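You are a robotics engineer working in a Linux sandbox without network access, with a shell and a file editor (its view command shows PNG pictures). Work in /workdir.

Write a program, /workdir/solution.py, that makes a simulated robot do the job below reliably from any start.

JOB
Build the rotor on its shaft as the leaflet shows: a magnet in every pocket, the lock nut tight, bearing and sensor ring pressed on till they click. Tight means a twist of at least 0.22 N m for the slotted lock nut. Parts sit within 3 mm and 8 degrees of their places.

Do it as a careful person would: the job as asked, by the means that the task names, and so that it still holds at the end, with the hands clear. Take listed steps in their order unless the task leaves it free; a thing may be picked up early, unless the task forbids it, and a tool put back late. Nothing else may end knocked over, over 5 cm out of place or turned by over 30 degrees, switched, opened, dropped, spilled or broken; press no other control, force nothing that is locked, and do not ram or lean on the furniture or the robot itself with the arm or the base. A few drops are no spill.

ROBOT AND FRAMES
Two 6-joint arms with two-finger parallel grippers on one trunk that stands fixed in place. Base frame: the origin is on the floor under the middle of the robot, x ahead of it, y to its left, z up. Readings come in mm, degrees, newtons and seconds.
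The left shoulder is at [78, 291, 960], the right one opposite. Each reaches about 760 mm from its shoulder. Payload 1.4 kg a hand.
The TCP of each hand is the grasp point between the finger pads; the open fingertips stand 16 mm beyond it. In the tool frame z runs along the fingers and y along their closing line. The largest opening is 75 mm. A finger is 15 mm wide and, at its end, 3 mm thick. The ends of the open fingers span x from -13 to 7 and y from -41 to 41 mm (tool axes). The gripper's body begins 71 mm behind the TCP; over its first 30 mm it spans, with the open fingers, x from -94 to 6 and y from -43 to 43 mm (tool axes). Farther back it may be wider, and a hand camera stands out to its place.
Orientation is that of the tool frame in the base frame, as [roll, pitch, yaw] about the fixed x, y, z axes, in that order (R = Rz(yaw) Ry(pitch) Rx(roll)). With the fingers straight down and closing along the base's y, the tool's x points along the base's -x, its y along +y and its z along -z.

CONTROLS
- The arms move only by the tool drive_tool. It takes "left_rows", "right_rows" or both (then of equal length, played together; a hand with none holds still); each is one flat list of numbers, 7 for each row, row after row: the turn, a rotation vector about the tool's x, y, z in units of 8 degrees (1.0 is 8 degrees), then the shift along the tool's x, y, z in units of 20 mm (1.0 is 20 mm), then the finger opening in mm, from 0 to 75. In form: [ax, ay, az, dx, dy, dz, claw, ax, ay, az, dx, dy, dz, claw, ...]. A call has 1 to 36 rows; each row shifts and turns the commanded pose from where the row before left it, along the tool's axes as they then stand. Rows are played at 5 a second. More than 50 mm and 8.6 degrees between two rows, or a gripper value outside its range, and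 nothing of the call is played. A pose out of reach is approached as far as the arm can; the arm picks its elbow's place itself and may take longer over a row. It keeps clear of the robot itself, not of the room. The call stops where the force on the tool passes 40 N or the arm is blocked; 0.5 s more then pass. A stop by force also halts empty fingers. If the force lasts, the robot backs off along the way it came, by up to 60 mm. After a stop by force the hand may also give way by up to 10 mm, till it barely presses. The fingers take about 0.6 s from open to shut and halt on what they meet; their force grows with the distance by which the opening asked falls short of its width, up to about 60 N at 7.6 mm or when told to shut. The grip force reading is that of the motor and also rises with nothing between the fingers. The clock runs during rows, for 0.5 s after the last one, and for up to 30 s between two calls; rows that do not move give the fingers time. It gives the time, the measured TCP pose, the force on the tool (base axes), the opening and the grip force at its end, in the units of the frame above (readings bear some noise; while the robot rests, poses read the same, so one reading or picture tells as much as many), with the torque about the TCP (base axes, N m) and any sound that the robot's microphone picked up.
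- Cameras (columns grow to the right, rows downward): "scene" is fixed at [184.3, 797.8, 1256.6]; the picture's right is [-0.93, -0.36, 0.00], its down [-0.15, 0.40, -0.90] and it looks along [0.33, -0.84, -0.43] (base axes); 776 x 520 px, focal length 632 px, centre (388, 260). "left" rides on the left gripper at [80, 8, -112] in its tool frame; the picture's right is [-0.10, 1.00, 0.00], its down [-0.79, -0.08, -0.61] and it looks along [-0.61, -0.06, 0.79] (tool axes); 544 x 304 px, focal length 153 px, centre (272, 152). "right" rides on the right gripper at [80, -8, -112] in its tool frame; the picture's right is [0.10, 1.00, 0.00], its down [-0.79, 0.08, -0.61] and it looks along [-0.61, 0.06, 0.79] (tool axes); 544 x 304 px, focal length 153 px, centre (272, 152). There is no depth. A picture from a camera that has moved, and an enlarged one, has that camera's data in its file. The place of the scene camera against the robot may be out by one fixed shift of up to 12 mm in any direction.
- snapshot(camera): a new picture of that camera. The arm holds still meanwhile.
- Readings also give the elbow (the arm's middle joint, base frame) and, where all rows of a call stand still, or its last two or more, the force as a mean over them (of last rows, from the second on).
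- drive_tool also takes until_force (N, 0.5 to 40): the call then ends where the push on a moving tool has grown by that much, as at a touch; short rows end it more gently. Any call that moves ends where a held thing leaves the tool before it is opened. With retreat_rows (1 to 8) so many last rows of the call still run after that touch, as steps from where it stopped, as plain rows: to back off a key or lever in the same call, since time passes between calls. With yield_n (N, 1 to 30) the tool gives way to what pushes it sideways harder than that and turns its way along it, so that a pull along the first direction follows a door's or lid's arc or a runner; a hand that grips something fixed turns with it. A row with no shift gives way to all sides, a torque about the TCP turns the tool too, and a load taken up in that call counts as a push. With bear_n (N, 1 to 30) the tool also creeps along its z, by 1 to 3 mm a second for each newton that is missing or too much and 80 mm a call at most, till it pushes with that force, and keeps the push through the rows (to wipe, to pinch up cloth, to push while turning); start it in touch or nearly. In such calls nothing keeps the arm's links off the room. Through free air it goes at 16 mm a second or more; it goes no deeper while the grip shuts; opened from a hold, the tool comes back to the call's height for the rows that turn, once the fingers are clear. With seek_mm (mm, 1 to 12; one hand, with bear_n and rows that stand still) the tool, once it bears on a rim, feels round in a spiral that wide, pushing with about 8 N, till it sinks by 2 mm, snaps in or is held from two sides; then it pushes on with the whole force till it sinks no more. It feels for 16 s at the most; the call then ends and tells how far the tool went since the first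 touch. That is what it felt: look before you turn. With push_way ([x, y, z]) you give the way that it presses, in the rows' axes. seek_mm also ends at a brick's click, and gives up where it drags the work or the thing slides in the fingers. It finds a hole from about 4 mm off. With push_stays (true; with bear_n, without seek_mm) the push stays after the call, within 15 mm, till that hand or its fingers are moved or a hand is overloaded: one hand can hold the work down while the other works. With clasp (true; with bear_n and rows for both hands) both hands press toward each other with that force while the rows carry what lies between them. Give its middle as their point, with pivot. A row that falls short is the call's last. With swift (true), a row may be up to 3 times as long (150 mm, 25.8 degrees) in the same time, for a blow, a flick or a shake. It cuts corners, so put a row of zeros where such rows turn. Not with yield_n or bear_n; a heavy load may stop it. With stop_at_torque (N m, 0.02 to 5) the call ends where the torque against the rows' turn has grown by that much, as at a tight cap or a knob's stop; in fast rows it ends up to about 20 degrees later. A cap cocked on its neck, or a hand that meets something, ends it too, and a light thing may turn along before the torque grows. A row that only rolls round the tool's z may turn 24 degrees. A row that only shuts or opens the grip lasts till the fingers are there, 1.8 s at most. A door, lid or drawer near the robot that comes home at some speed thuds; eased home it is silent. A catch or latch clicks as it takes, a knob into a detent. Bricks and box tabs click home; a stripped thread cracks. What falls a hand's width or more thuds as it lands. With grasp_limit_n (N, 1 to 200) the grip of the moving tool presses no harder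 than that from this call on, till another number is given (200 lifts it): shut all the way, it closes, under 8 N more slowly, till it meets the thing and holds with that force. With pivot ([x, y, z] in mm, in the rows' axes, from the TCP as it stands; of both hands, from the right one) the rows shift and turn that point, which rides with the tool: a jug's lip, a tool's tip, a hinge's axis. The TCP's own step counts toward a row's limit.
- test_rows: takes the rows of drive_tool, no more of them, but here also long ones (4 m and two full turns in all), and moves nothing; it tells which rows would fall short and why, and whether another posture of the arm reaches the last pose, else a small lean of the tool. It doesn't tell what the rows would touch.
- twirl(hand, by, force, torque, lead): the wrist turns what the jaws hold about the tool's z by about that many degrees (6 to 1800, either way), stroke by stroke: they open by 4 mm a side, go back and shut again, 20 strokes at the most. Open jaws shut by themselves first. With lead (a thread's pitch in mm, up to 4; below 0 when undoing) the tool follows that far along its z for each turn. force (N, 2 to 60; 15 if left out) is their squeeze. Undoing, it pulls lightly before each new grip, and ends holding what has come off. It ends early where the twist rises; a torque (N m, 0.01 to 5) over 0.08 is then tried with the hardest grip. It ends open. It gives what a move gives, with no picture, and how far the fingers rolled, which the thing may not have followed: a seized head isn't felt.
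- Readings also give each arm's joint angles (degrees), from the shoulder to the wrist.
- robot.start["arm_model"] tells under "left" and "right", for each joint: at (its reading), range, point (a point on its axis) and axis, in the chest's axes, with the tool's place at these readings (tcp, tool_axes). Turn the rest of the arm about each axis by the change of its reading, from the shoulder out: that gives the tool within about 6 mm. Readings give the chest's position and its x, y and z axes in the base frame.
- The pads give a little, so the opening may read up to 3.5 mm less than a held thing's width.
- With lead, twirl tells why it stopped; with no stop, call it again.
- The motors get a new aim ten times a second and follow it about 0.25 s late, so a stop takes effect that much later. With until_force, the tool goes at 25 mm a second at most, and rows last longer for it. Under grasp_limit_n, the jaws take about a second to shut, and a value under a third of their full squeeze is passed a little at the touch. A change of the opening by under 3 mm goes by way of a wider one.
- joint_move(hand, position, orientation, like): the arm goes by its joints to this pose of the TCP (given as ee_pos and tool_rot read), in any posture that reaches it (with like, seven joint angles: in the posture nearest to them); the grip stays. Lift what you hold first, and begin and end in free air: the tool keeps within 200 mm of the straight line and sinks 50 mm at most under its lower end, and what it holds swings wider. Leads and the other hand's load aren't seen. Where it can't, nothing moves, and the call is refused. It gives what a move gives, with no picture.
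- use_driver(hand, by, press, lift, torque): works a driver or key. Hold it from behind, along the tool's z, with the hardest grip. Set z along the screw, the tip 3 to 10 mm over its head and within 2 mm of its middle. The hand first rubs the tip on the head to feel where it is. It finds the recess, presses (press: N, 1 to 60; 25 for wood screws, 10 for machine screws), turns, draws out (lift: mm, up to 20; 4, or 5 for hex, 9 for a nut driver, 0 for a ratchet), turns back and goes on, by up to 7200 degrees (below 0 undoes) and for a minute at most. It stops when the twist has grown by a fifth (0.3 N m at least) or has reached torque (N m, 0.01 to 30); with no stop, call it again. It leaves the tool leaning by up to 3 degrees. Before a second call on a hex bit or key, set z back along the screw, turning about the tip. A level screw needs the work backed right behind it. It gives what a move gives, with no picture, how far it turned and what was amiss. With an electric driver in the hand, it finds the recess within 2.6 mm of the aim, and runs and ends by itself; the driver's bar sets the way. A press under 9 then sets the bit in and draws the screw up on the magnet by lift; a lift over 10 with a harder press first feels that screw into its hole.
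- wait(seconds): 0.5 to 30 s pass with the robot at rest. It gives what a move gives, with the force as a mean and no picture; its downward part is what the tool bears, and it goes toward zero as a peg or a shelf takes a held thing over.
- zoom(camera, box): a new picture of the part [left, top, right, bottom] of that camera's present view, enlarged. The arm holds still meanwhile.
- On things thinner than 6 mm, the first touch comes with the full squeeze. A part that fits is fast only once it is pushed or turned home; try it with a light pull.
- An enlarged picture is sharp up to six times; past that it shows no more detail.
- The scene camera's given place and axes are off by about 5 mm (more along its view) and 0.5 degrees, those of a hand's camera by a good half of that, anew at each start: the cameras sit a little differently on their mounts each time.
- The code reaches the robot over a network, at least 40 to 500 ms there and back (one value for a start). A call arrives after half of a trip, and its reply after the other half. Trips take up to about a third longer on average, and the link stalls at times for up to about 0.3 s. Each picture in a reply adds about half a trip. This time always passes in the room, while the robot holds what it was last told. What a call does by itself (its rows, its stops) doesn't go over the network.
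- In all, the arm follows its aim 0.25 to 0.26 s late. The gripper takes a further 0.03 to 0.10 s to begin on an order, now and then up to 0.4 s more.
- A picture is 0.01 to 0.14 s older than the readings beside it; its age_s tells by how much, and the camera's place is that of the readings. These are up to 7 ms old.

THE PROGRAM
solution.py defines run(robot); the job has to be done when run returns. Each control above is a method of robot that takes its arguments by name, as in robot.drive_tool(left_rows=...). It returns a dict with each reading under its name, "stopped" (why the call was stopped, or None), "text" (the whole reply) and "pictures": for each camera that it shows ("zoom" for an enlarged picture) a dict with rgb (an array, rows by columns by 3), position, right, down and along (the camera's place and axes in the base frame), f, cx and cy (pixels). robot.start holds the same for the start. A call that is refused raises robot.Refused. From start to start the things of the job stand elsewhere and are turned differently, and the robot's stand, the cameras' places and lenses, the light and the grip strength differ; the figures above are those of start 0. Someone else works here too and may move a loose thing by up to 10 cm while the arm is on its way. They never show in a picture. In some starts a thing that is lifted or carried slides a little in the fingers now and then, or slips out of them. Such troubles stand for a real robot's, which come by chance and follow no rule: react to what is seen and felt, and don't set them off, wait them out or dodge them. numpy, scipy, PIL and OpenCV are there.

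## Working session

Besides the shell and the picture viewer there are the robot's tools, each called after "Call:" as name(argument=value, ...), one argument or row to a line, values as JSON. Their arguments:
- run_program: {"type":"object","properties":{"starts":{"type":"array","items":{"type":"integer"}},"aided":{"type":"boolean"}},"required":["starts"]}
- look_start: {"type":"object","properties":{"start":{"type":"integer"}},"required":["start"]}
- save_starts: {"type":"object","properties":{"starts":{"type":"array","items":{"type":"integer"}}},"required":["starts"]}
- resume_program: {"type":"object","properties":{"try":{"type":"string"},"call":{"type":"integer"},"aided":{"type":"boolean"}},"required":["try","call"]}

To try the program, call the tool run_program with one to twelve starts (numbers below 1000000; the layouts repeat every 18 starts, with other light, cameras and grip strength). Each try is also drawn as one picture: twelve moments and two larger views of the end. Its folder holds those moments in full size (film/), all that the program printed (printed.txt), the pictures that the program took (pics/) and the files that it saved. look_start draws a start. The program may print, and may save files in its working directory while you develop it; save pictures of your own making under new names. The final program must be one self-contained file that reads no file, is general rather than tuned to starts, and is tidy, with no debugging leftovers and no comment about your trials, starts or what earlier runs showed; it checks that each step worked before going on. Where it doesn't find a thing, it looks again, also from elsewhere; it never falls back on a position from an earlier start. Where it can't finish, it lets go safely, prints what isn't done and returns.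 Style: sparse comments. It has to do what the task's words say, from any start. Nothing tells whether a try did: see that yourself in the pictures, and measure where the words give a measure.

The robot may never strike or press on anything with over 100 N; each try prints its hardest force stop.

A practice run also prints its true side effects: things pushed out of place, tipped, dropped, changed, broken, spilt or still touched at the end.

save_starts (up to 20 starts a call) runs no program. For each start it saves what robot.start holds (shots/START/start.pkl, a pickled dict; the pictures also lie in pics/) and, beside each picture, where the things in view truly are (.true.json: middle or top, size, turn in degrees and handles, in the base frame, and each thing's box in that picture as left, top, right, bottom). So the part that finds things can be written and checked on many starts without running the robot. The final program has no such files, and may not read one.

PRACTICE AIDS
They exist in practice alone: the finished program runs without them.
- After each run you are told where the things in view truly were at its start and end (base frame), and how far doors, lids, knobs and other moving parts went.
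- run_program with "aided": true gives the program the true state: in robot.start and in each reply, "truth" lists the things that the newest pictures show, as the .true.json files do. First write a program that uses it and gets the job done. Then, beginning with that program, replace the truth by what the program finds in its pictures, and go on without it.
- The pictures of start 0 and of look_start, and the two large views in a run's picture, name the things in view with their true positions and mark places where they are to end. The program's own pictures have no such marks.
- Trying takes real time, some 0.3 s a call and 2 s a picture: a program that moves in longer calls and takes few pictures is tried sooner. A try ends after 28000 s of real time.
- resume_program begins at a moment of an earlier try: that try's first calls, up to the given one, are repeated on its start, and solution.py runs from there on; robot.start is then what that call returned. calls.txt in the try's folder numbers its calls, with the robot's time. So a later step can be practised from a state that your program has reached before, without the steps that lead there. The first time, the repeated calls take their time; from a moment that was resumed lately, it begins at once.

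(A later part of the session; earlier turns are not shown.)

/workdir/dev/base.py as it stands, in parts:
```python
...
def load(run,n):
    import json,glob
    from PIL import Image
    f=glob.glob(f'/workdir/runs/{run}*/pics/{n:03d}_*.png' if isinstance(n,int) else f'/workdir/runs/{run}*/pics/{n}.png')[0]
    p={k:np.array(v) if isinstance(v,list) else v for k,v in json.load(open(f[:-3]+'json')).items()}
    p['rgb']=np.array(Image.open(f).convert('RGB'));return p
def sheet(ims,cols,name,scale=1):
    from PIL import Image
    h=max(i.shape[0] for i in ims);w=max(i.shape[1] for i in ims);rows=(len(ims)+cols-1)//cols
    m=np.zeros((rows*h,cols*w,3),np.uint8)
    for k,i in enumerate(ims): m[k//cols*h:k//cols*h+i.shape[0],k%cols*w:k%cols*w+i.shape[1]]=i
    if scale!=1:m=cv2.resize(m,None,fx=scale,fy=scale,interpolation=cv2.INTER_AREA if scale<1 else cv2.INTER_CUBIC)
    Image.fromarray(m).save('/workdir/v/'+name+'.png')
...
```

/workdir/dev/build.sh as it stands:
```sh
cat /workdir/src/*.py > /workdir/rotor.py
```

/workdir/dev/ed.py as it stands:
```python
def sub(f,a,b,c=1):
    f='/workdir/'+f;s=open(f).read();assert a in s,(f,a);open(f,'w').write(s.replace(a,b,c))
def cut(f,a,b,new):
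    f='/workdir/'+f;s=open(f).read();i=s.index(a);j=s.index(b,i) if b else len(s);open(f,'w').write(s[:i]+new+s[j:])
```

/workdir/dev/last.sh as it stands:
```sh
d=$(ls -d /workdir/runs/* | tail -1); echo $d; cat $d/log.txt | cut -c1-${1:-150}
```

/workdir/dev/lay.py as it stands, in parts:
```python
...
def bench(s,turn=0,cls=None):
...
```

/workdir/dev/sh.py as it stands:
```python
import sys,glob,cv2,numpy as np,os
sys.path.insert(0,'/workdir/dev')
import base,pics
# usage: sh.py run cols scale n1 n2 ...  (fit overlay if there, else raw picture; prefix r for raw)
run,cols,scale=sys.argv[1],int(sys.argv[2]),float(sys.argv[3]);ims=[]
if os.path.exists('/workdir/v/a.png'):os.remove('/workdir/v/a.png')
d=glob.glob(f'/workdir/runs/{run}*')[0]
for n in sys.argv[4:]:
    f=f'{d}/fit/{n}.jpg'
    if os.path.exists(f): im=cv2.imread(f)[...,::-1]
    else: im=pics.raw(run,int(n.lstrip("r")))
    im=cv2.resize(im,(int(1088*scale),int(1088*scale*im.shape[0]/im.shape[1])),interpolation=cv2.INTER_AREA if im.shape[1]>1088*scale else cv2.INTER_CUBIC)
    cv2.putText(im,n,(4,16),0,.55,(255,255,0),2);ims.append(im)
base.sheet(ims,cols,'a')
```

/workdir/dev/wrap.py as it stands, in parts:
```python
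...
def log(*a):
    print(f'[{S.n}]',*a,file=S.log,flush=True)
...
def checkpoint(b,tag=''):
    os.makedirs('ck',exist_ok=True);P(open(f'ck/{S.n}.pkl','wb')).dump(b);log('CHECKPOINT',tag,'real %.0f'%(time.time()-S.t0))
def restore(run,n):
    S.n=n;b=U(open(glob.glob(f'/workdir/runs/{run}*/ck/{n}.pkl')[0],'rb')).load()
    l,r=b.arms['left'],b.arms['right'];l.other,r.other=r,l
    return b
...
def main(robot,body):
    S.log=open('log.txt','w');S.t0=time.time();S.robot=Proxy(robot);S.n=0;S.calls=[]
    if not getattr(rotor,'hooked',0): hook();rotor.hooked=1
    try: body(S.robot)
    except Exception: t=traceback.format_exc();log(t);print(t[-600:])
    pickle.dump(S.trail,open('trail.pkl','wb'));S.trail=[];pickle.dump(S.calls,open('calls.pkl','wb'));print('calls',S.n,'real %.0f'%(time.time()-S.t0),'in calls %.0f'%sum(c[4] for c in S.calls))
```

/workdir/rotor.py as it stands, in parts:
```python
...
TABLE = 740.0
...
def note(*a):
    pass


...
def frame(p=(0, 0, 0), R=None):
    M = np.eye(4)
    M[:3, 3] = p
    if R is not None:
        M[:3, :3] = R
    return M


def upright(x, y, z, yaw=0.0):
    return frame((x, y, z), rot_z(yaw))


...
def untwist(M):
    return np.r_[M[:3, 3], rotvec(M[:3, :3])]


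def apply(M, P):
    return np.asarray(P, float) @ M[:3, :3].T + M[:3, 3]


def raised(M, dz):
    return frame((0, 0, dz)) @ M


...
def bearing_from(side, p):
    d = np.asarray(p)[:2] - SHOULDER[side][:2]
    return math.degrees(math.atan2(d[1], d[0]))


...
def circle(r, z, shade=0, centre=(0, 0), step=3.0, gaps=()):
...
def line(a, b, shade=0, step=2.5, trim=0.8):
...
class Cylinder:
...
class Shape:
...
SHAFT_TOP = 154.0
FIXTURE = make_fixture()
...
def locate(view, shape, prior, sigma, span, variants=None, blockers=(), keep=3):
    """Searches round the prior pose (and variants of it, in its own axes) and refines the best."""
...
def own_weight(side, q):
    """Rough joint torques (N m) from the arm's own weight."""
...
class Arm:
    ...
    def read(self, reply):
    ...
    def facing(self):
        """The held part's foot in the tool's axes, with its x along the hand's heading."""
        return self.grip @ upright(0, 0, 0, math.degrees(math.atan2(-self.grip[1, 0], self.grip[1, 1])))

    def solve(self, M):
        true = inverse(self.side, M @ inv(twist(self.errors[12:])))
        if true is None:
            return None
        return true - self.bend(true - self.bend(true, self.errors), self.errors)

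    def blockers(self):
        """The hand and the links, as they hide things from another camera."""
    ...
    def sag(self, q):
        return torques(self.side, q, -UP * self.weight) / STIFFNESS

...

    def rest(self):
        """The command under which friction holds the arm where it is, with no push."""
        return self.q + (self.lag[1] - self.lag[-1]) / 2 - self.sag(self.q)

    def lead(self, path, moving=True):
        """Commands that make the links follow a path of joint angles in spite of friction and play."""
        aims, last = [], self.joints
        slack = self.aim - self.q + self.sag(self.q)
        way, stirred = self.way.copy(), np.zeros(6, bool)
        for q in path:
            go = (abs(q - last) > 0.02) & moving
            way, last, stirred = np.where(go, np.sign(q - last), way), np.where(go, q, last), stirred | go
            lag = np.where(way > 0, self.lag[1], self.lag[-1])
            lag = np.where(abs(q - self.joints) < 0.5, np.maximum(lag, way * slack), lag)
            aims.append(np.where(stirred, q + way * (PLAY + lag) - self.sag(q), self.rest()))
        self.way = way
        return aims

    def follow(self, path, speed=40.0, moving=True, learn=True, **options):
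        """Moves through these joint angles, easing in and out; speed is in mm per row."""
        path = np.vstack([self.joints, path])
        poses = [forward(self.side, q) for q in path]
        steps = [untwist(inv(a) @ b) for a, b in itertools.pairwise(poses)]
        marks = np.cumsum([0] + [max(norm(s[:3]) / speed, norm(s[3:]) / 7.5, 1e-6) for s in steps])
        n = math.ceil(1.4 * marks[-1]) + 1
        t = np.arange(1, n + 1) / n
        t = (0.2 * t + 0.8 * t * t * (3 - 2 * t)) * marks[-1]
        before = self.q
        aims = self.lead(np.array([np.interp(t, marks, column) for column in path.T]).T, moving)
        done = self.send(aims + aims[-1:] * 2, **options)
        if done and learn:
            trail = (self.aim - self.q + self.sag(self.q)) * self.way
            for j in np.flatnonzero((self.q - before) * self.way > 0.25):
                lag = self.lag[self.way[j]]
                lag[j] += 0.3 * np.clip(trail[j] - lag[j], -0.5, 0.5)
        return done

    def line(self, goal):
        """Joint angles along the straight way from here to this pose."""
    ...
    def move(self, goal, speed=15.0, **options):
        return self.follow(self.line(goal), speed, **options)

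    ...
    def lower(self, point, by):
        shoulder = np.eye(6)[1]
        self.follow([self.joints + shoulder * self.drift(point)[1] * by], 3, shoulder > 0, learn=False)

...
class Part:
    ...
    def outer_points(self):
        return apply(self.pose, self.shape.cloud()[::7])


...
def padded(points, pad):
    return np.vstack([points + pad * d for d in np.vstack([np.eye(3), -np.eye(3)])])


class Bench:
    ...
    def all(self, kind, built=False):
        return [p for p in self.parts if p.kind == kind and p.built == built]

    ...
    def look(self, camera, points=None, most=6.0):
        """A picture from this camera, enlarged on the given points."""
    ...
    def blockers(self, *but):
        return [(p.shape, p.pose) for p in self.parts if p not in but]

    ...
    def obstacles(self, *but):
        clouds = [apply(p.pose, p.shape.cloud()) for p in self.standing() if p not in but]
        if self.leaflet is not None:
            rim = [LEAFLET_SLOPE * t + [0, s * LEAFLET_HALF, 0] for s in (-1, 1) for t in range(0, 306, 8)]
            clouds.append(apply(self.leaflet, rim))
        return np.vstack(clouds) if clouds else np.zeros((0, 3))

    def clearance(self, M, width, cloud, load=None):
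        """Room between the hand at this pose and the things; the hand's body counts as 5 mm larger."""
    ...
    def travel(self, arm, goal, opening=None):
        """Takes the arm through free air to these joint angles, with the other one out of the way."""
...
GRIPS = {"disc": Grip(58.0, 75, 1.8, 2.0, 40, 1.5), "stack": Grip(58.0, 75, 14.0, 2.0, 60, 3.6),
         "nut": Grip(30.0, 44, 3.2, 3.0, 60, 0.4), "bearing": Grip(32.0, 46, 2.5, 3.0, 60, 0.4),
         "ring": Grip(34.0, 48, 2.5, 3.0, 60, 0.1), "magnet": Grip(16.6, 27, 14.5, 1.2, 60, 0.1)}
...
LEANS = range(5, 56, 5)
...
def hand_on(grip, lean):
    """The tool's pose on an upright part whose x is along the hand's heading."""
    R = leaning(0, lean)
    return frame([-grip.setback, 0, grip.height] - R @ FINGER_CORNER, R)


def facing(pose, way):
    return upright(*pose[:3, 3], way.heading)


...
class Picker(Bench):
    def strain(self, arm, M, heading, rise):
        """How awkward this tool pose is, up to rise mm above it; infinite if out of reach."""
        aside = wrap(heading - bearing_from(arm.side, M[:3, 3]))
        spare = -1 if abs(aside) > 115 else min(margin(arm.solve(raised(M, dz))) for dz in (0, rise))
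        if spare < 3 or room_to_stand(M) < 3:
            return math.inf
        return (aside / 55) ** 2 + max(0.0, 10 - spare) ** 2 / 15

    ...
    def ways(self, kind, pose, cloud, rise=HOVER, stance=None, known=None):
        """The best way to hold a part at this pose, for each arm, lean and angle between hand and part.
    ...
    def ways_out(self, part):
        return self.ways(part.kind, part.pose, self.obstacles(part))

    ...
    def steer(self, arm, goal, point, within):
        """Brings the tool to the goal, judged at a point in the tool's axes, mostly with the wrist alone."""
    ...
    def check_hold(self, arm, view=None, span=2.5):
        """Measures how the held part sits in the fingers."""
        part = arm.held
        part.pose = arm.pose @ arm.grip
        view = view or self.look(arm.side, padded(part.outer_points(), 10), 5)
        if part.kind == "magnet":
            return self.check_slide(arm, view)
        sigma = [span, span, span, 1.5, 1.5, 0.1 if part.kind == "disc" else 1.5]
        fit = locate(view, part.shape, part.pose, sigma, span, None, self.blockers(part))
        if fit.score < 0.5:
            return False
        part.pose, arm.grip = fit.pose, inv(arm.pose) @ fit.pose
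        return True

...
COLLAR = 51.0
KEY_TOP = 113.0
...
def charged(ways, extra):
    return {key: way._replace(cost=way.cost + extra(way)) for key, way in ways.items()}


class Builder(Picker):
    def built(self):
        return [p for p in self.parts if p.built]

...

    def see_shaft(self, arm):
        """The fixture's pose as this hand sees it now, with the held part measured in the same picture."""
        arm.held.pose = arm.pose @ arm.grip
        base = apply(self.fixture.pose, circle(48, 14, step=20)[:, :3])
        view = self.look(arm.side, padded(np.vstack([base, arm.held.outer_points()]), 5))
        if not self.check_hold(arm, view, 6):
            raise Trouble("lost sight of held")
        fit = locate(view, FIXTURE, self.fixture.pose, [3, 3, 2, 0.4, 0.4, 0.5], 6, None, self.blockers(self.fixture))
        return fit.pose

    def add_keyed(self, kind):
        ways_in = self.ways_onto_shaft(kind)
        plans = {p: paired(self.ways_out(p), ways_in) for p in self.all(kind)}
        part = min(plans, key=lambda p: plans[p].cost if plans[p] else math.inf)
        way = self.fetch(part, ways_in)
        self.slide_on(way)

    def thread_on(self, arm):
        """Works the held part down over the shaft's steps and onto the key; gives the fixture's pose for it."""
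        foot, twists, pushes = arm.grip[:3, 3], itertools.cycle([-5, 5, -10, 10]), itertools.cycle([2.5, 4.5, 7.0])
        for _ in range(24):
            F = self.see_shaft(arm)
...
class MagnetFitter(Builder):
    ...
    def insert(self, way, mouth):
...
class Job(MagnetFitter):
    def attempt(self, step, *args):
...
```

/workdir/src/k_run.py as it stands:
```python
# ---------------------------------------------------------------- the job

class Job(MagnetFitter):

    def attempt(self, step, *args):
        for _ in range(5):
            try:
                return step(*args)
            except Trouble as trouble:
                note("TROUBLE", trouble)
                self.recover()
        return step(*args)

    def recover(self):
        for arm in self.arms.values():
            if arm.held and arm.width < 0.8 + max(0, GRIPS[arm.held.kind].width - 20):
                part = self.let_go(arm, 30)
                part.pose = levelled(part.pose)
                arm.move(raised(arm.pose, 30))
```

```bash
cd /workdir
cat > src/j_nut.py <<'E'
# ---------------------------------------------------------------- lock nut, bearing and sensor ring

THREAD_TOP = 131.0


class Finisher(MagnetFitter):

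    def sweep(self, arm, lean, height):
        """The widest range of headings through which this hand can turn the nut, from first to last."""
        cloud, runs = self.obstacles(self.fixture, *self.all("nut"), *self.all("nut", True)), [[]]
        out = bearing_from(arm.side, self.fixture.spot)
        for heading in out + np.arange(100, -101, -5):
            M = upright(*self.fixture.spot, TABLE + height, heading) @ hand_on(GRIPS["nut"], lean)
            if self.strain(arm, M, heading, 8) < math.inf and self.clearance(M, 40, cloud) > 0.5:
                runs[-1].append(heading)
            else:
                runs.append([])
        run = max(runs, key=len)
        return (run[0], run[-1]) if run else (out, out)

    def ways_onto_end(self, kind, height):
        seat = self.fixture.pose @ frame((0, 0, height))
        return self.ways(kind, seat, self.obstacles(*self.built()), SHAFT_TOP + 16 - height)

    def lower_round(self, way, stops):
        """Brings a held round part over the shaft's end and down through these heights."""
        arm = way.arm
        self.travel(arm, arm.solve(raised(facing(self.fixture.pose, way), SHAFT_TOP + 14) @ inv(arm.facing)))
        for height, within in stops:
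            F = self.see_shaft(arm)
            note("at", untwist(inv(F) @ arm.held.pose))
            self.steer(arm, raised(facing(F, way), height) @ inv(arm.facing), arm.grip[:3, 3], within)
        F = self.see_shaft(arm)
        note("at", untwist(inv(F) @ arm.held.pose))
        return F


E
sed -i 's/class Job(MagnetFitter)/class Job(Finisher)/' src/k_run.py; sh dev/build.sh
cat > dev/f2.py <<'E'
from lay import *
for s in (0,5,12,1,6):
    b=bench(s,-90,Job)
    for a in b.arms.values(): print(s,a.side,[(l,round(-np.diff(b.sweep(a,l,125))[0])) for l in LEANS])
b=pickle.load(open('/dev/null','rb')) if 0 else bench(0,-90,Job)
for xy in ((733,-74),(748,-154),(720,-100)):
  for s in (0,2):
    b=bench(s,-90,Job);p=Part('nut',upright(*xy,740));b.parts=[q for q in b.parts if q.kind!='nut']+[p]
    print(xy,s,[(w.arm.side,w.lean,round(w.heading),round(w.cost)) for w in b.ways_out(p).values()], apply(inv(b.leaflet),[*xy,740]))
E
cd dev; python3 f2.py
```

```text
0 left [(5, 200), (10, 200), (15, 200), (20, 200), (25, 200), (30, 190), (35, 180), (40, 180), (45, 170), (50, 170), (55, 160)]
0 right [(5, 0), (10, 0), (15, 0), (20, 0), (25, 0), (30, 50), (35, 80), (40, 100), (45, 110), (50, 120), (55, 120)]
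5 left [(5, 0), (10, 0), (15, 0), (20, 0), (25, 0), (30, 0), (35, 0), (40, 0), (45, 60), (50, 80), (55, 90)]
5 right [(5, 0), (10, 0), (15, 0), (20, 0), (25, 80), (30, 110), (35, 120), (40, 130), (45, 130), (50, 140), (55, 140)]
12 left [(5, 0), (10, 0), (15, 0), (20, 0), (25, 70), (30, 100), (35, 120), (40, 120), (45, 130), (50, 130), (55, 140)]
12 right [(5, 0), (10, 0), (15, 0), (20, 0), (25, 0), (30, 0), (35, 0), (40, 0), (45, 20), (50, 60), (55, 70)]
1 left [(5, 0), (10, 0), (15, 50), (20, 120), (25, 140), (30, 150), (35, 150), (40, 150), (45, 150), (50, 150), (55, 150)]
1 right [(5, 0), (10, 0), (15, 120), (20, 150), (25, 150), (30, 160), (35, 160), (40, 160), (45, 160), (50, 160), (55, 150)]
6 left [(5, 0), (10, 0), (15, 0), (20, 0), (25, 60), (30, 100), (35, 110), (40, 120), (45, 130), (50, 130), (55, 130)]
6 right [(5, 0), (10, 0), (15, 0), (20, 0), (25, 40), (30, 90), (35, 110), (40, 120), (45, 120), (50, 130), (55, 130)]
(733, -74) 0 [('right', 55, 20, 6)] [  74.92186375 -278.53314764    0.        ]
(733, -74) 2 [('right', 55, 30, 9)] [ -60.63657749 -256.4784698     0.        ]
(748, -154) 0 [('right', 55, 10, 6)] [  86.41803609 -359.11129617    0.        ]
(748, -154) 2 [('right', 55, 10, 6)] [ -69.68174253 -337.36842585    0.        ]
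(720, -100) 0 [('right', 55, 20, 6), ('right', 50, 20, 2)] [  60.8001328  -303.94134936    0.        ]
(720, -100) 2 [('right', 50, 20, 2), ('right', 55, 20, 6)] [ -80.67020364 -277.54156129    0.        ]
```

```bash
cd /workdir; cat > solution.py <<'E'
import sys;sys.path.insert(0,'/workdir/dev')
from wrap import *
from rotor import *
import rotor as R
def body(robot):
    b=restore('031',420);b.__class__=Job;nut=b.all('nut')[0]
    ways=charged(b.ways_onto_end('nut',THREAD_TOP),lambda w:((w.lean-30)/15)**2)
    way=b.attempt(b.fetch,nut,ways);arm=way.arm;checkpoint(b)
    h0,h1=b.sweep(arm,way.lean,THREAD_TOP);way=way._replace(heading=min(h0-10,(h0+h1)/2+50));log(h0,h1,way.lean)
    F=b.lower_round(way,[(158,1.5),(136,1.)]);b.way=way;b.F=F;checkpoint(b)
    for i in range(2):
        arm.lower(arm.grip[:3,3],7);F=b.see_shaft(arm);log('low',untwist(inv(F)@nut.pose))
    z=(inv(F)@nut.pose)[2,3]
    for k in range(1,5):
        arm.move(upright(*F[:2,3],F[2,3]+z-3,way.heading-22*k)@inv(arm.facing),8,learn=False);F=b.see_shaft(arm);log('turn',untwist(inv(F)@nut.pose),arm.reply[arm.side+'_ft_torque'])
    checkpoint(b)
def run(robot): main(robot,body)
E
```

```text
(no output)
```

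Call:
resume_program(
  try="031_start0",
  call=420,
)

```text
start 0: the program ran to its end; ended at 709 s after 34 calls; force stops 0; side effects: ro nut is still touched; picture: runs/032_start0/film.png
truly, at the start (base frame, mm): balance disc middle [587.0, 90.0, 744.0], turned -92.0 degrees; lamination stack middle [512.0, 292.0, 753.0], turned 83.0 degrees; magnet blank middle [313.0, 284.0, 756.0], turned -18.0 degrees; magnet blank middle [299.0, 238.0, 756.0], turned -18.0 degrees; magnet blank middle [284.0, 192.0, 756.0], turned -18.0 degrees; magnet blank middle [359.0, 269.0, 756.0], turned -18.0 degrees; magnet blank middle [344.0, 224.0, 756.0], turned -18.0 degrees; magnet blank middle [330.0, 178.0, 756.0], turned -18.0 degrees; lamination stack middle [427.0, -228.0, 753.0], turned -92.0 degrees; magnet blank middle [412.0, -28.0, 756.0], turned 7.0 degrees; magnet blank middle [418.0, -75.0, 756.0], turned 7.0 degrees; magnet blank middle [424.0, -123.0, 756.0], turned 7.0 degrees; magnet blank middle [460.0, -22.0, 756.0], turned 7.0 degrees; magnet blank middle [465.0, -69.0, 756.0], turned 7.0 degrees; magnet blank middle [471.0, -117.0, 756.0], turned 7.0 degrees; balance disc middle [301.0, -160.0, 744.0], turned 87.0 degrees
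truly, at the end (base frame, mm): balance disc middle [479.0, 100.0, 795.0], turned -87.0 degrees; lamination stack middle [479.0, 100.0, 838.0], turned -90.0 degrees; magnet blank middle [586.0, 232.0, 742.0], turned 115.0 degrees; magnet blank middle [469.0, 119.0, 813.0], turned -61.0 degrees; magnet blank middle [284.0, 192.0, 756.0], turned -17.0 degrees; magnet blank middle [358.0, 270.0, 756.0], turned -17.0 degrees; magnet blank middle [344.0, 224.0, 756.0], turned -17.0 degrees; lamination stack middle [480.0, 100.0, 812.0], turned -91.0 degrees; magnet blank middle [546.0, 58.0, 742.0], turned -155.0 degrees; magnet blank middle [416.0, -72.0, 756.0], turned 8.0 degrees; magnet blank middle [423.0, -119.0, 756.0], turned 8.0 degrees; magnet blank middle [458.0, 101.0, 813.0], turned -2.0 degrees; magnet blank middle [464.0, -66.0, 756.0], turned 8.0 degrees; balance disc middle [479.0, 100.0, 855.0], turned -91.0 degrees; slotted lock nut middle [476.0, 100.0, 883.0], turned 51.0 degrees; rotor bearing middle [584.0, 163.0, 745.0], turned -121.0 degrees
calls 454 real 100 in calls 93
```

```bash
cd /workdir; sh dev/last.sh | grep -v ' mv \| trim\|hover\|fit fix' | cut -c1-120
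```

```text
/workdir/runs/032_start0
[420] PLAN nut 18.16651389206125 right 55 30.0 376.4805182047279 40.57197149054866 False
[423]   fit nut 0.81 171 [ 1.96  2.4  -5.29  0.18  0.61 15.67]
[425]   fit nut 0.73 159 [ 0.76  0.37  0.42  0.33  0.63 -1.33]
[430] width 27.6
[432]   fit nut 0.72 134 [ 1.56 -1.69  2.26  0.91  1.3  -0.33]
[432] CHECKPOINT  real 30
[432] 104.00792346861164 -15.99207653138837 55
[434]   fit nut 0.78 126 [-0.83  1.2  -0.11 -0.36  0.82  1.32]
[434] at [   6.64   -5.3   164.55    0.29    0.41 -131.21]
[437]   fit nut 0.79 132 [ 6.65 -7.64 -0.03 -0.27 -0.37 -0.74]
[437] at [  -9.56   -0.25  157.3    -0.74    0.79 -131.58]
[442]   fit nut 0.76 117 [-3.76  3.67  0.12  0.54 -0.54 -1.21]
[442] at [   0.84   -0.09  142.32   -1.54    0.79 -132.2 ]
[442] CHECKPOINT  real 62
[444]   fit nut 0.75 119 [ 0.08  1.82  0.08  0.09 -0.12  1.7 ]
[444] low [   1.83   -1.77  143.13   -1.29    0.28 -129.75]
[446]   fit nut 0.73 116 [ 1.09 -0.6  -0.12 -0.53  0.35  0.21]
[446] low [  -0.29   -2.11  138.59   -1.92    1.02 -129.53]
[448]   fit nut 0.69 118 [-1.01  0.88  0.04  0.18  0.02  0.88]
[448] turn [   0.57   -0.18  134.49   -0.47    0.77 -152.47] [-0.04, 0.02, 0.06]
[450]   fit nut 0.80 108 [ 1.55 -1.18 -0.1   0.13 -0.09 -1.16]
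[450] turn [  -5.08    1.97  135.61    1.02   -0.36 -175.1 ] [0.0, 0.04, 0.05]
[452]   fit nut 0.79 110 [ 0.58 -3.   -0.01 -0.32 -0.32 -1.37]
[452] turn [ -2.64   4.69 137.44   0.95  -1.01 161.72] [0.03, -0.03, 0.05]
[454]   fit nut 0.73 117 [-2.63  3.76  0.12  0.53  0.18  1.73]
[454] turn [ -1.49  -0.24 138.25   1.84  -0.04 141.45] [-0.01, -0.01, 0.11]
[454] CHECKPOINT  real 100
```

```bash
cd /workdir; python3 dev/sh.py 032 3 .5 425 432 434 437 446 454; sh dev/last.sh | grep 'fit fix'
```

```text
[434]   fit fixture 0.81 49 [-3.37 -0.84 -1.59 -0.25 -0.73  0.11]
[437]   fit fixture 0.81 40 [-3.33 -0.76  0.2  -0.23 -0.3  -0.62]
[442]   fit fixture 0.91 65 [-2.12 -0.74 -0.02 -0.34 -0.25 -0.46]
[444]   fit fixture 0.90 79 [-3.31 -0.91 -3.08 -0.44  0.16 -1.08]
[446]   fit fixture 0.88 83 [-2.42  0.12 -2.26 -0.14 -0.17 -0.97]
[448]   fit fixture 0.87 91 [-3.43 -0.21  0.1  -0.42  0.05  0.22]
[450]   fit fixture 0.86 94 [-2.15  0.22  0.24  0.01  0.43 -0.57]
[452]   fit fixture 0.88 97 [-0.99 -0.66 -0.8  -0.16  0.2  -0.52]
[454]   fit fixture 0.87 88 [-0.95 -0.17 -0.15 -0.15 -0.11 -0.9 ]
```

View /workdir/v/a.png

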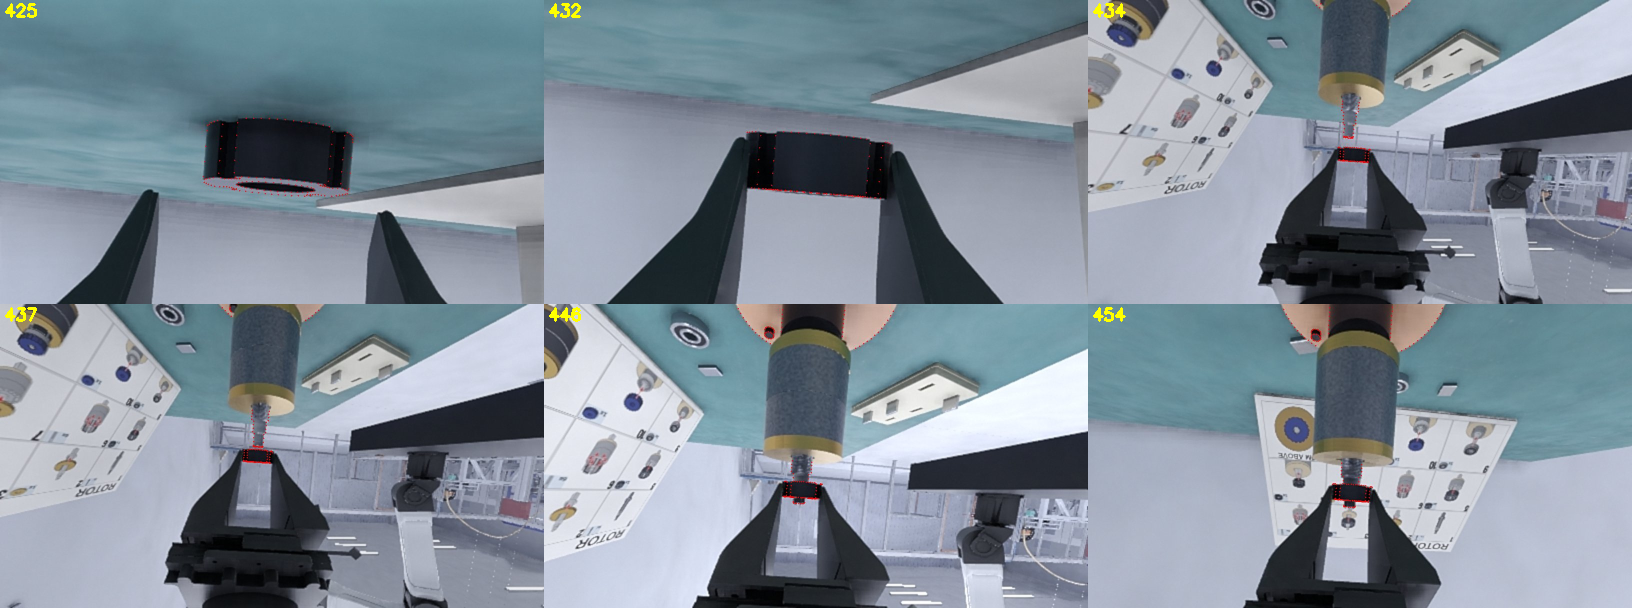

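```bash
cd /workdir; cat > dev/fr.py <<'E'
import sys,glob,pickle;sys.path.insert(0,'/workdir')
from rotor import *
import matplotlib;matplotlib.use('Agg');import matplotlib.pyplot as plt
T=[t for f in sorted(glob.glob('/workdir/runs/*/trail.pkl')) if f.split('/')[3]>=sys.argv[1] for t in pickle.load(open(f,'rb')) if t[6]]
fig,ax=plt.subplots(2,5,figsize=(17,7))
for r,side in enumerate(('left','right')):
  for c,j in enumerate((0,1,2,3,4)):
    D=np.array([(own_weight(side,t[1])[j] if j else own_weight(side,t[1])[1],t[2][j],t[4][j],t[5]) for t in T if t[0]==side and abs(t[4][j])>.3 and t[3][j]*t[4][j]>0])
    ax[r,c].scatter(D[:,0],D[:,1],c=np.log10(abs(D[:,2])),s=10+8*D[:,3],cmap='jet',vmin=-.5,vmax=1.5);ax[r,c].set_title(f'{side} q{j+1}');ax[r,c].set_ylim(-3,3);ax[r,c].grid()
plt.tight_layout();plt.savefig('/workdir/v/a.png',dpi=80)
E
python3 dev/fr.py 020 2>&1 | tail -3
```

```text
    import matplotlib;matplotlib.use('Agg');import matplotlib.pyplot as plt
    ^^^^^^^^^^^^^^^^^
ModuleNotFoundError: No module named 'matplotlib'
```

```bash
cd /workdir; cat > dev/fr.py <<'E'
import sys,glob,pickle;sys.path.insert(0,'/workdir');sys.path.insert(0,'/workdir/dev')
from rotor import *
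import base
T=[t for f in sorted(glob.glob('/workdir/runs/*/trail.pkl')) if sys.argv[2]>=f.split('/')[3][:3]>=sys.argv[1] for t in pickle.load(open(f,'rb')) if t[6]]
ims=[]
for side in ('left','right'):
  for j in range(5):
    D=np.array([(own_weight(side,t[1])[j or 1],t[2][j],t[4][j],t[5]) for t in T if t[0]==side and abs(t[4][j])>.3 and t[3][j]*t[4][j]>0])
    im=np.full((360,320,3),255,'uint8');lo,hi=D[:,0].min(),D[:,0].max()
    for y in range(-3,4): cv2.line(im,(0,180-55*y),(320,180-55*y),(200,200,200),1)
    for x,y,d,w in D: cv2.circle(im,(int(10+300*(x-lo)/(hi-lo)),int(180-55*y)),2+int(w>1),(255,0,0) if abs(d)>8 else (0,160,0) if abs(d)>2 else (0,0,255),-1)
    cv2.putText(im,'%s q%d %.1f..%.1f'%(side,j+1,lo,hi),(4,14),0,.5,(0,0,0),1);ims.append(im)
base.sheet(ims,5,'a')
E
python3 dev/fr.py 020 040 2>&1 | tail -3
```

```text
(no output)
```

View /workdir/v/a.png

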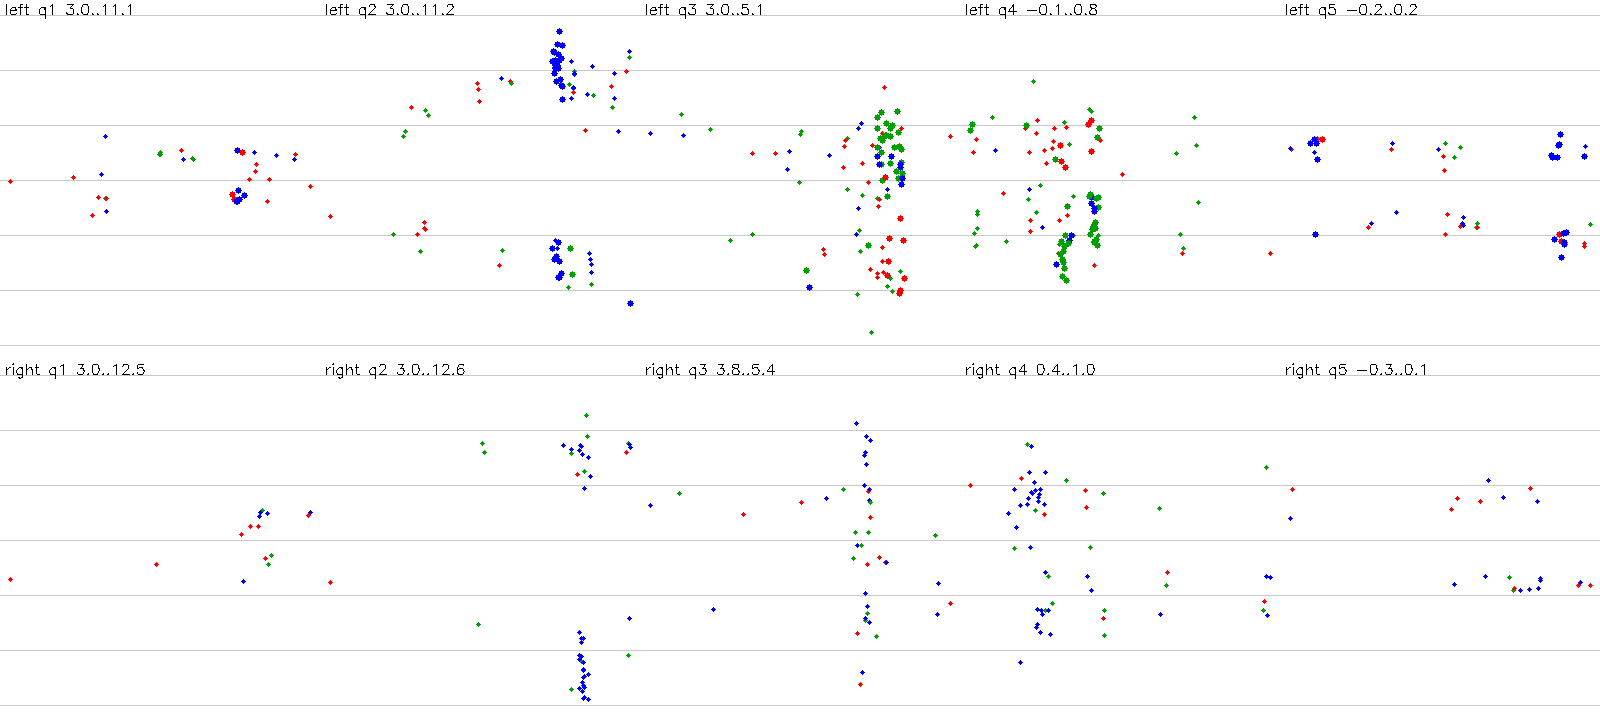

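```bash
cd /workdir; sh dev/last.sh | awk -F'[][]' '$2>=438 && $2<=446' | grep ' mv' | cut -c1-140
python3 - <<'E'
import sys;sys.path.insert(0,'/workdir/dev')
from ed import *
sub('src/e_arm.py','''    def rest(self):''','''    def wear(self, q):
        """The shoulder's friction grows with its load."""
        return np.array([1, 0.24 + 0.12 * abs(own_weight(self.side, q)[1]), 1, 1, 1, 1])

    def rest(self):''')
sub('src/e_arm.py','self.q + (self.lag[1] - self.lag[-1]) / 2 - self.sag(self.q)','self.q + (self.lag[1] - self.lag[-1]) / 2 * self.wear(self.q) - self.sag(self.q)')
sub('src/e_arm.py','lag = np.where(way > 0, self.lag[1], self.lag[-1])','lag = np.where(way > 0, self.lag[1], self.lag[-1]) * self.wear(q)')
sub('src/e_arm.py','trail = (self.aim - self.q + self.sag(self.q)) * self.way','trail = (self.aim - self.q + self.sag(self.q)) * self.way / self.wear(self.q)')
s=open('/workdir/src/e_arm.py').read().replace('self.wear(','self.drag(').replace('def wear(','def drag(');open('/workdir/src/e_arm.py','w').write(s)
cut('src/h_build.py','    def see_shaft(','    def add_keyed','''    def see_shaft(self, arm):
        """The fixture's pose as this hand sees it now; a held part is measured in the same picture."""
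        shape, top = FIXTURE, self.top()
        points = circle(48, 14, step=20)[:, :3]
        if top > KEY_TOP:
            body = Cylinder(29, COLLAR, top)
            shape = Shape([FIXTURE.fixed, circle(29, top, step=2), circle(29, top - 8, step=2)],
                          FIXTURE.solids + [body], FIXTURE.round_solids + [body])
            points = np.vstack([circle(29, top - 14, step=15)[:, :3], [0, 0, SHAFT_TOP]])
        points = apply(self.fixture.pose, points)
        if arm.held:
            arm.held.pose = arm.pose @ arm.grip
            points = np.vstack([points, arm.held.outer_points()])
        view = self.look(arm.side, padded(points, 5))
        if arm.held:
            self.check_hold(arm, view, 6)
        covered = [p for p in self.built() if top > KEY_TOP and p.kind in ("disc", "stack", "magnet")]
        fit = locate(view, shape, self.fixture.pose, [3, 3, 2, 0.3, 0.3, 0.5], 6, None, self.blockers(self.fixture, *covered))
        return (fit.pose if fit.score > 0.5 else self.fixture.pose), view

''')
sub('src/h_build.py','F = self.see_shaft(arm)','F, _ = self.see_shaft(arm)')
sub('src/j_nut.py','F = self.see_shaft(arm)','F, _ = self.see_shaft(arm)',5)
sub('src/j_nut.py','''        return self.ways(kind, seat, self.obstacles(*self.built()), SHAFT_TOP + 16 - height)''','''        ways = self.ways(kind, seat, self.obstacles(*self.built()), SHAFT_TOP + 16 - height)
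        return {key: way for key, way in ways.items() if way.lean <= 40}''')
sub('src/g_pick.py','''        sigma = [span, span, span, 1.5, 1.5, 0.1 if part.kind == "disc" else 1.5]''','''        sigma = [1, 1, span, 1.5, 1.5, 0.1 if part.kind == "disc" else 1.5]''')
E
sh dev/build.sh
cat > solution.py <<'E'
import sys;sys.path.insert(0,'/workdir/dev')
from wrap import *
from rotor import *
import rotor as R
def body(robot):
    b=restore('031',420);b.__class__=Job;nut=b.all('nut')[0]
    for a in b.arms.values(): a.lag[1][1]=a.lag[-1][1]=1.25
    ways=charged(b.ways_onto_end('nut',THREAD_TOP),lambda w:((w.lean-25)/15)**2)
    way=b.attempt(b.fetch,nut,ways);arm=way.arm;checkpoint(b)
    h0,h1=b.sweep(arm,way.lean,THREAD_TOP);way=way._replace(heading=min(h0-10,(h0+h1)/2+50));log(h0,h1,way.lean)
    F=b.lower_round(way,[(158,1.5),(136,1.)]);b.way=way;b.F=F;checkpoint(b)
    for i in range(2):
        arm.lower(arm.grip[:3,3],7);F,_=b.see_shaft(arm);log('low',untwist(inv(F)@nut.pose))
    z=(inv(F)@nut.pose)[2,3]
    for k in range(1,6):
        arm.move(upright(*F[:2,3],F[2,3]+z-5,way.heading-22*k)@inv(arm.facing),8,learn=False);F,_=b.see_shaft(arm);log('turn',untwist(inv(F)@nut.pose),arm.reply[arm.side+'_ft_torque'])
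    checkpoint(b)
def run(robot): main(robot,body)
E
```

```text
[438]   mv r dq [-0.9  0.1  4.3 -2.9  0.3  1.5] err [ 0.2  -0.07 -0.29 -0.78  0.92  0.03] mm [0.03 4.78 4.97]
[439]   mv r dq [-0.2  0.1  0.3  0.8 -0.9 -0. ] err [ 0.14 -0.04 -0.29 -0.66  0.92  0.03] mm [0.06 4.14 4.54]
[440]   mv r dq [-0.1  0.   0.3  0.7 -0.9 -0. ] err [ 0.14  0.04 -0.33 -0.61  0.92 -0.07] mm [-0.08  4.09  3.95]
[441]   mv r dq [-0.1 -0.   0.3  0.6 -0.9  0.1] err [ 0.06 -0.13 -0.4  -0.45  0.92  0.1 ] mm [0.48 3.53 5.62]
[443]   mv r dq [0.  0.7 0.  0.  0.  0. ] err [ 0.   -0.37 -0.11 -0.08  0.23  0.  ] mm [0.46 0.91 4.55]
[445]   mv r dq [0.  0.7 0.  0.  0.  0. ] err [ 0.   -0.34  0.26 -0.78  0.2   0.  ] mm [1.13 1.27 3.21]
```

Call:
resume_program(
  try="031_start0",
  call=420,
)

```text
start 0: the program ran to its end; ended at 858 s after 209 calls; force stops 0; side effects: none; picture: runs/033_start0/film.png
truly, at the start (base frame, mm): balance disc middle [587.0, 90.0, 744.0], turned -92.0 degrees; lamination stack middle [512.0, 292.0, 753.0], turned 83.0 degrees; magnet blank middle [313.0, 284.0, 756.0], turned -18.0 degrees; magnet blank middle [299.0, 238.0, 756.0], turned -18.0 degrees; magnet blank middle [284.0, 192.0, 756.0], turned -18.0 degrees; magnet blank middle [359.0, 269.0, 756.0], turned -18.0 degrees; magnet blank middle [344.0, 224.0, 756.0], turned -18.0 degrees; magnet blank middle [330.0, 178.0, 756.0], turned -18.0 degrees; lamination stack middle [427.0, -228.0, 753.0], turned -92.0 degrees; magnet blank middle [412.0, -28.0, 756.0], turned 7.0 degrees; magnet blank middle [418.0, -75.0, 756.0], turned 7.0 degrees; magnet blank middle [424.0, -123.0, 756.0], turned 7.0 degrees; magnet blank middle [460.0, -22.0, 756.0], turned 7.0 degrees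; magnet blank middle [465.0, -69.0, 756.0], turned 7.0 degrees; magnet blank middle [471.0, -117.0, 756.0], turned 7.0 degrees; balance disc middle [301.0, -160.0, 744.0], turned 87.0 degrees
truly, at the end (base frame, mm): balance disc middle [480.0, 100.0, 795.0], turned -87.0 degrees; lamination stack middle [480.0, 100.0, 838.0], turned -91.0 degrees; magnet blank middle [586.0, 232.0, 742.0], turned 115.0 degrees; magnet blank middle [284.0, 192.0, 756.0], turned -17.0 degrees; magnet blank middle [358.0, 270.0, 756.0], turned -17.0 degrees; magnet blank middle [344.0, 224.0, 756.0], turned -17.0 degrees; lamination stack middle [480.0, 100.0, 812.0], turned -92.0 degrees; magnet blank middle [546.0, 58.0, 742.0], turned -155.0 degrees; magnet blank middle [416.0, -72.0, 756.0], turned 8.0 degrees; magnet blank middle [423.0, -119.0, 756.0], turned 8.0 degrees; magnet blank middle [464.0, -66.0, 756.0], turned 8.0 degrees; magnet blank middle [309.0, -9.0, 742.0], turned 23.0 degrees; balance disc middle [480.0, 100.0, 855.0], turned -91.0 degrees; slotted lock nut middle [333.0, -5.0, 748.0], turned 95.0 degrees; rotor bearing middle [584.0, 163.0, 745.0], turned -121.0 degrees; sensor ring middle [344.0, -302.0, 745.0], turned 83.0 degrees
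Traceback (most recent call last):
  File "/workdir/dev/wrap.py", line 62, in main
    try: body(S.robot)
         ~~~~^^^^^^^^^
  File "solution.py", line 9, in body
    way=b.attempt(b.fetch,nut,ways);arm=way.arm;checkpoint(b)
  File "/workdir/rotor.py", line 1733, in attempt
    return step(*args)
  File "/workdir/rotor.py", line 1371, in fetch
    raise Trouble(f"a {part.kind} could not be picked up")
rotor.Trouble: a nut could not be picked up

calls 629 real 313 in calls 245
```

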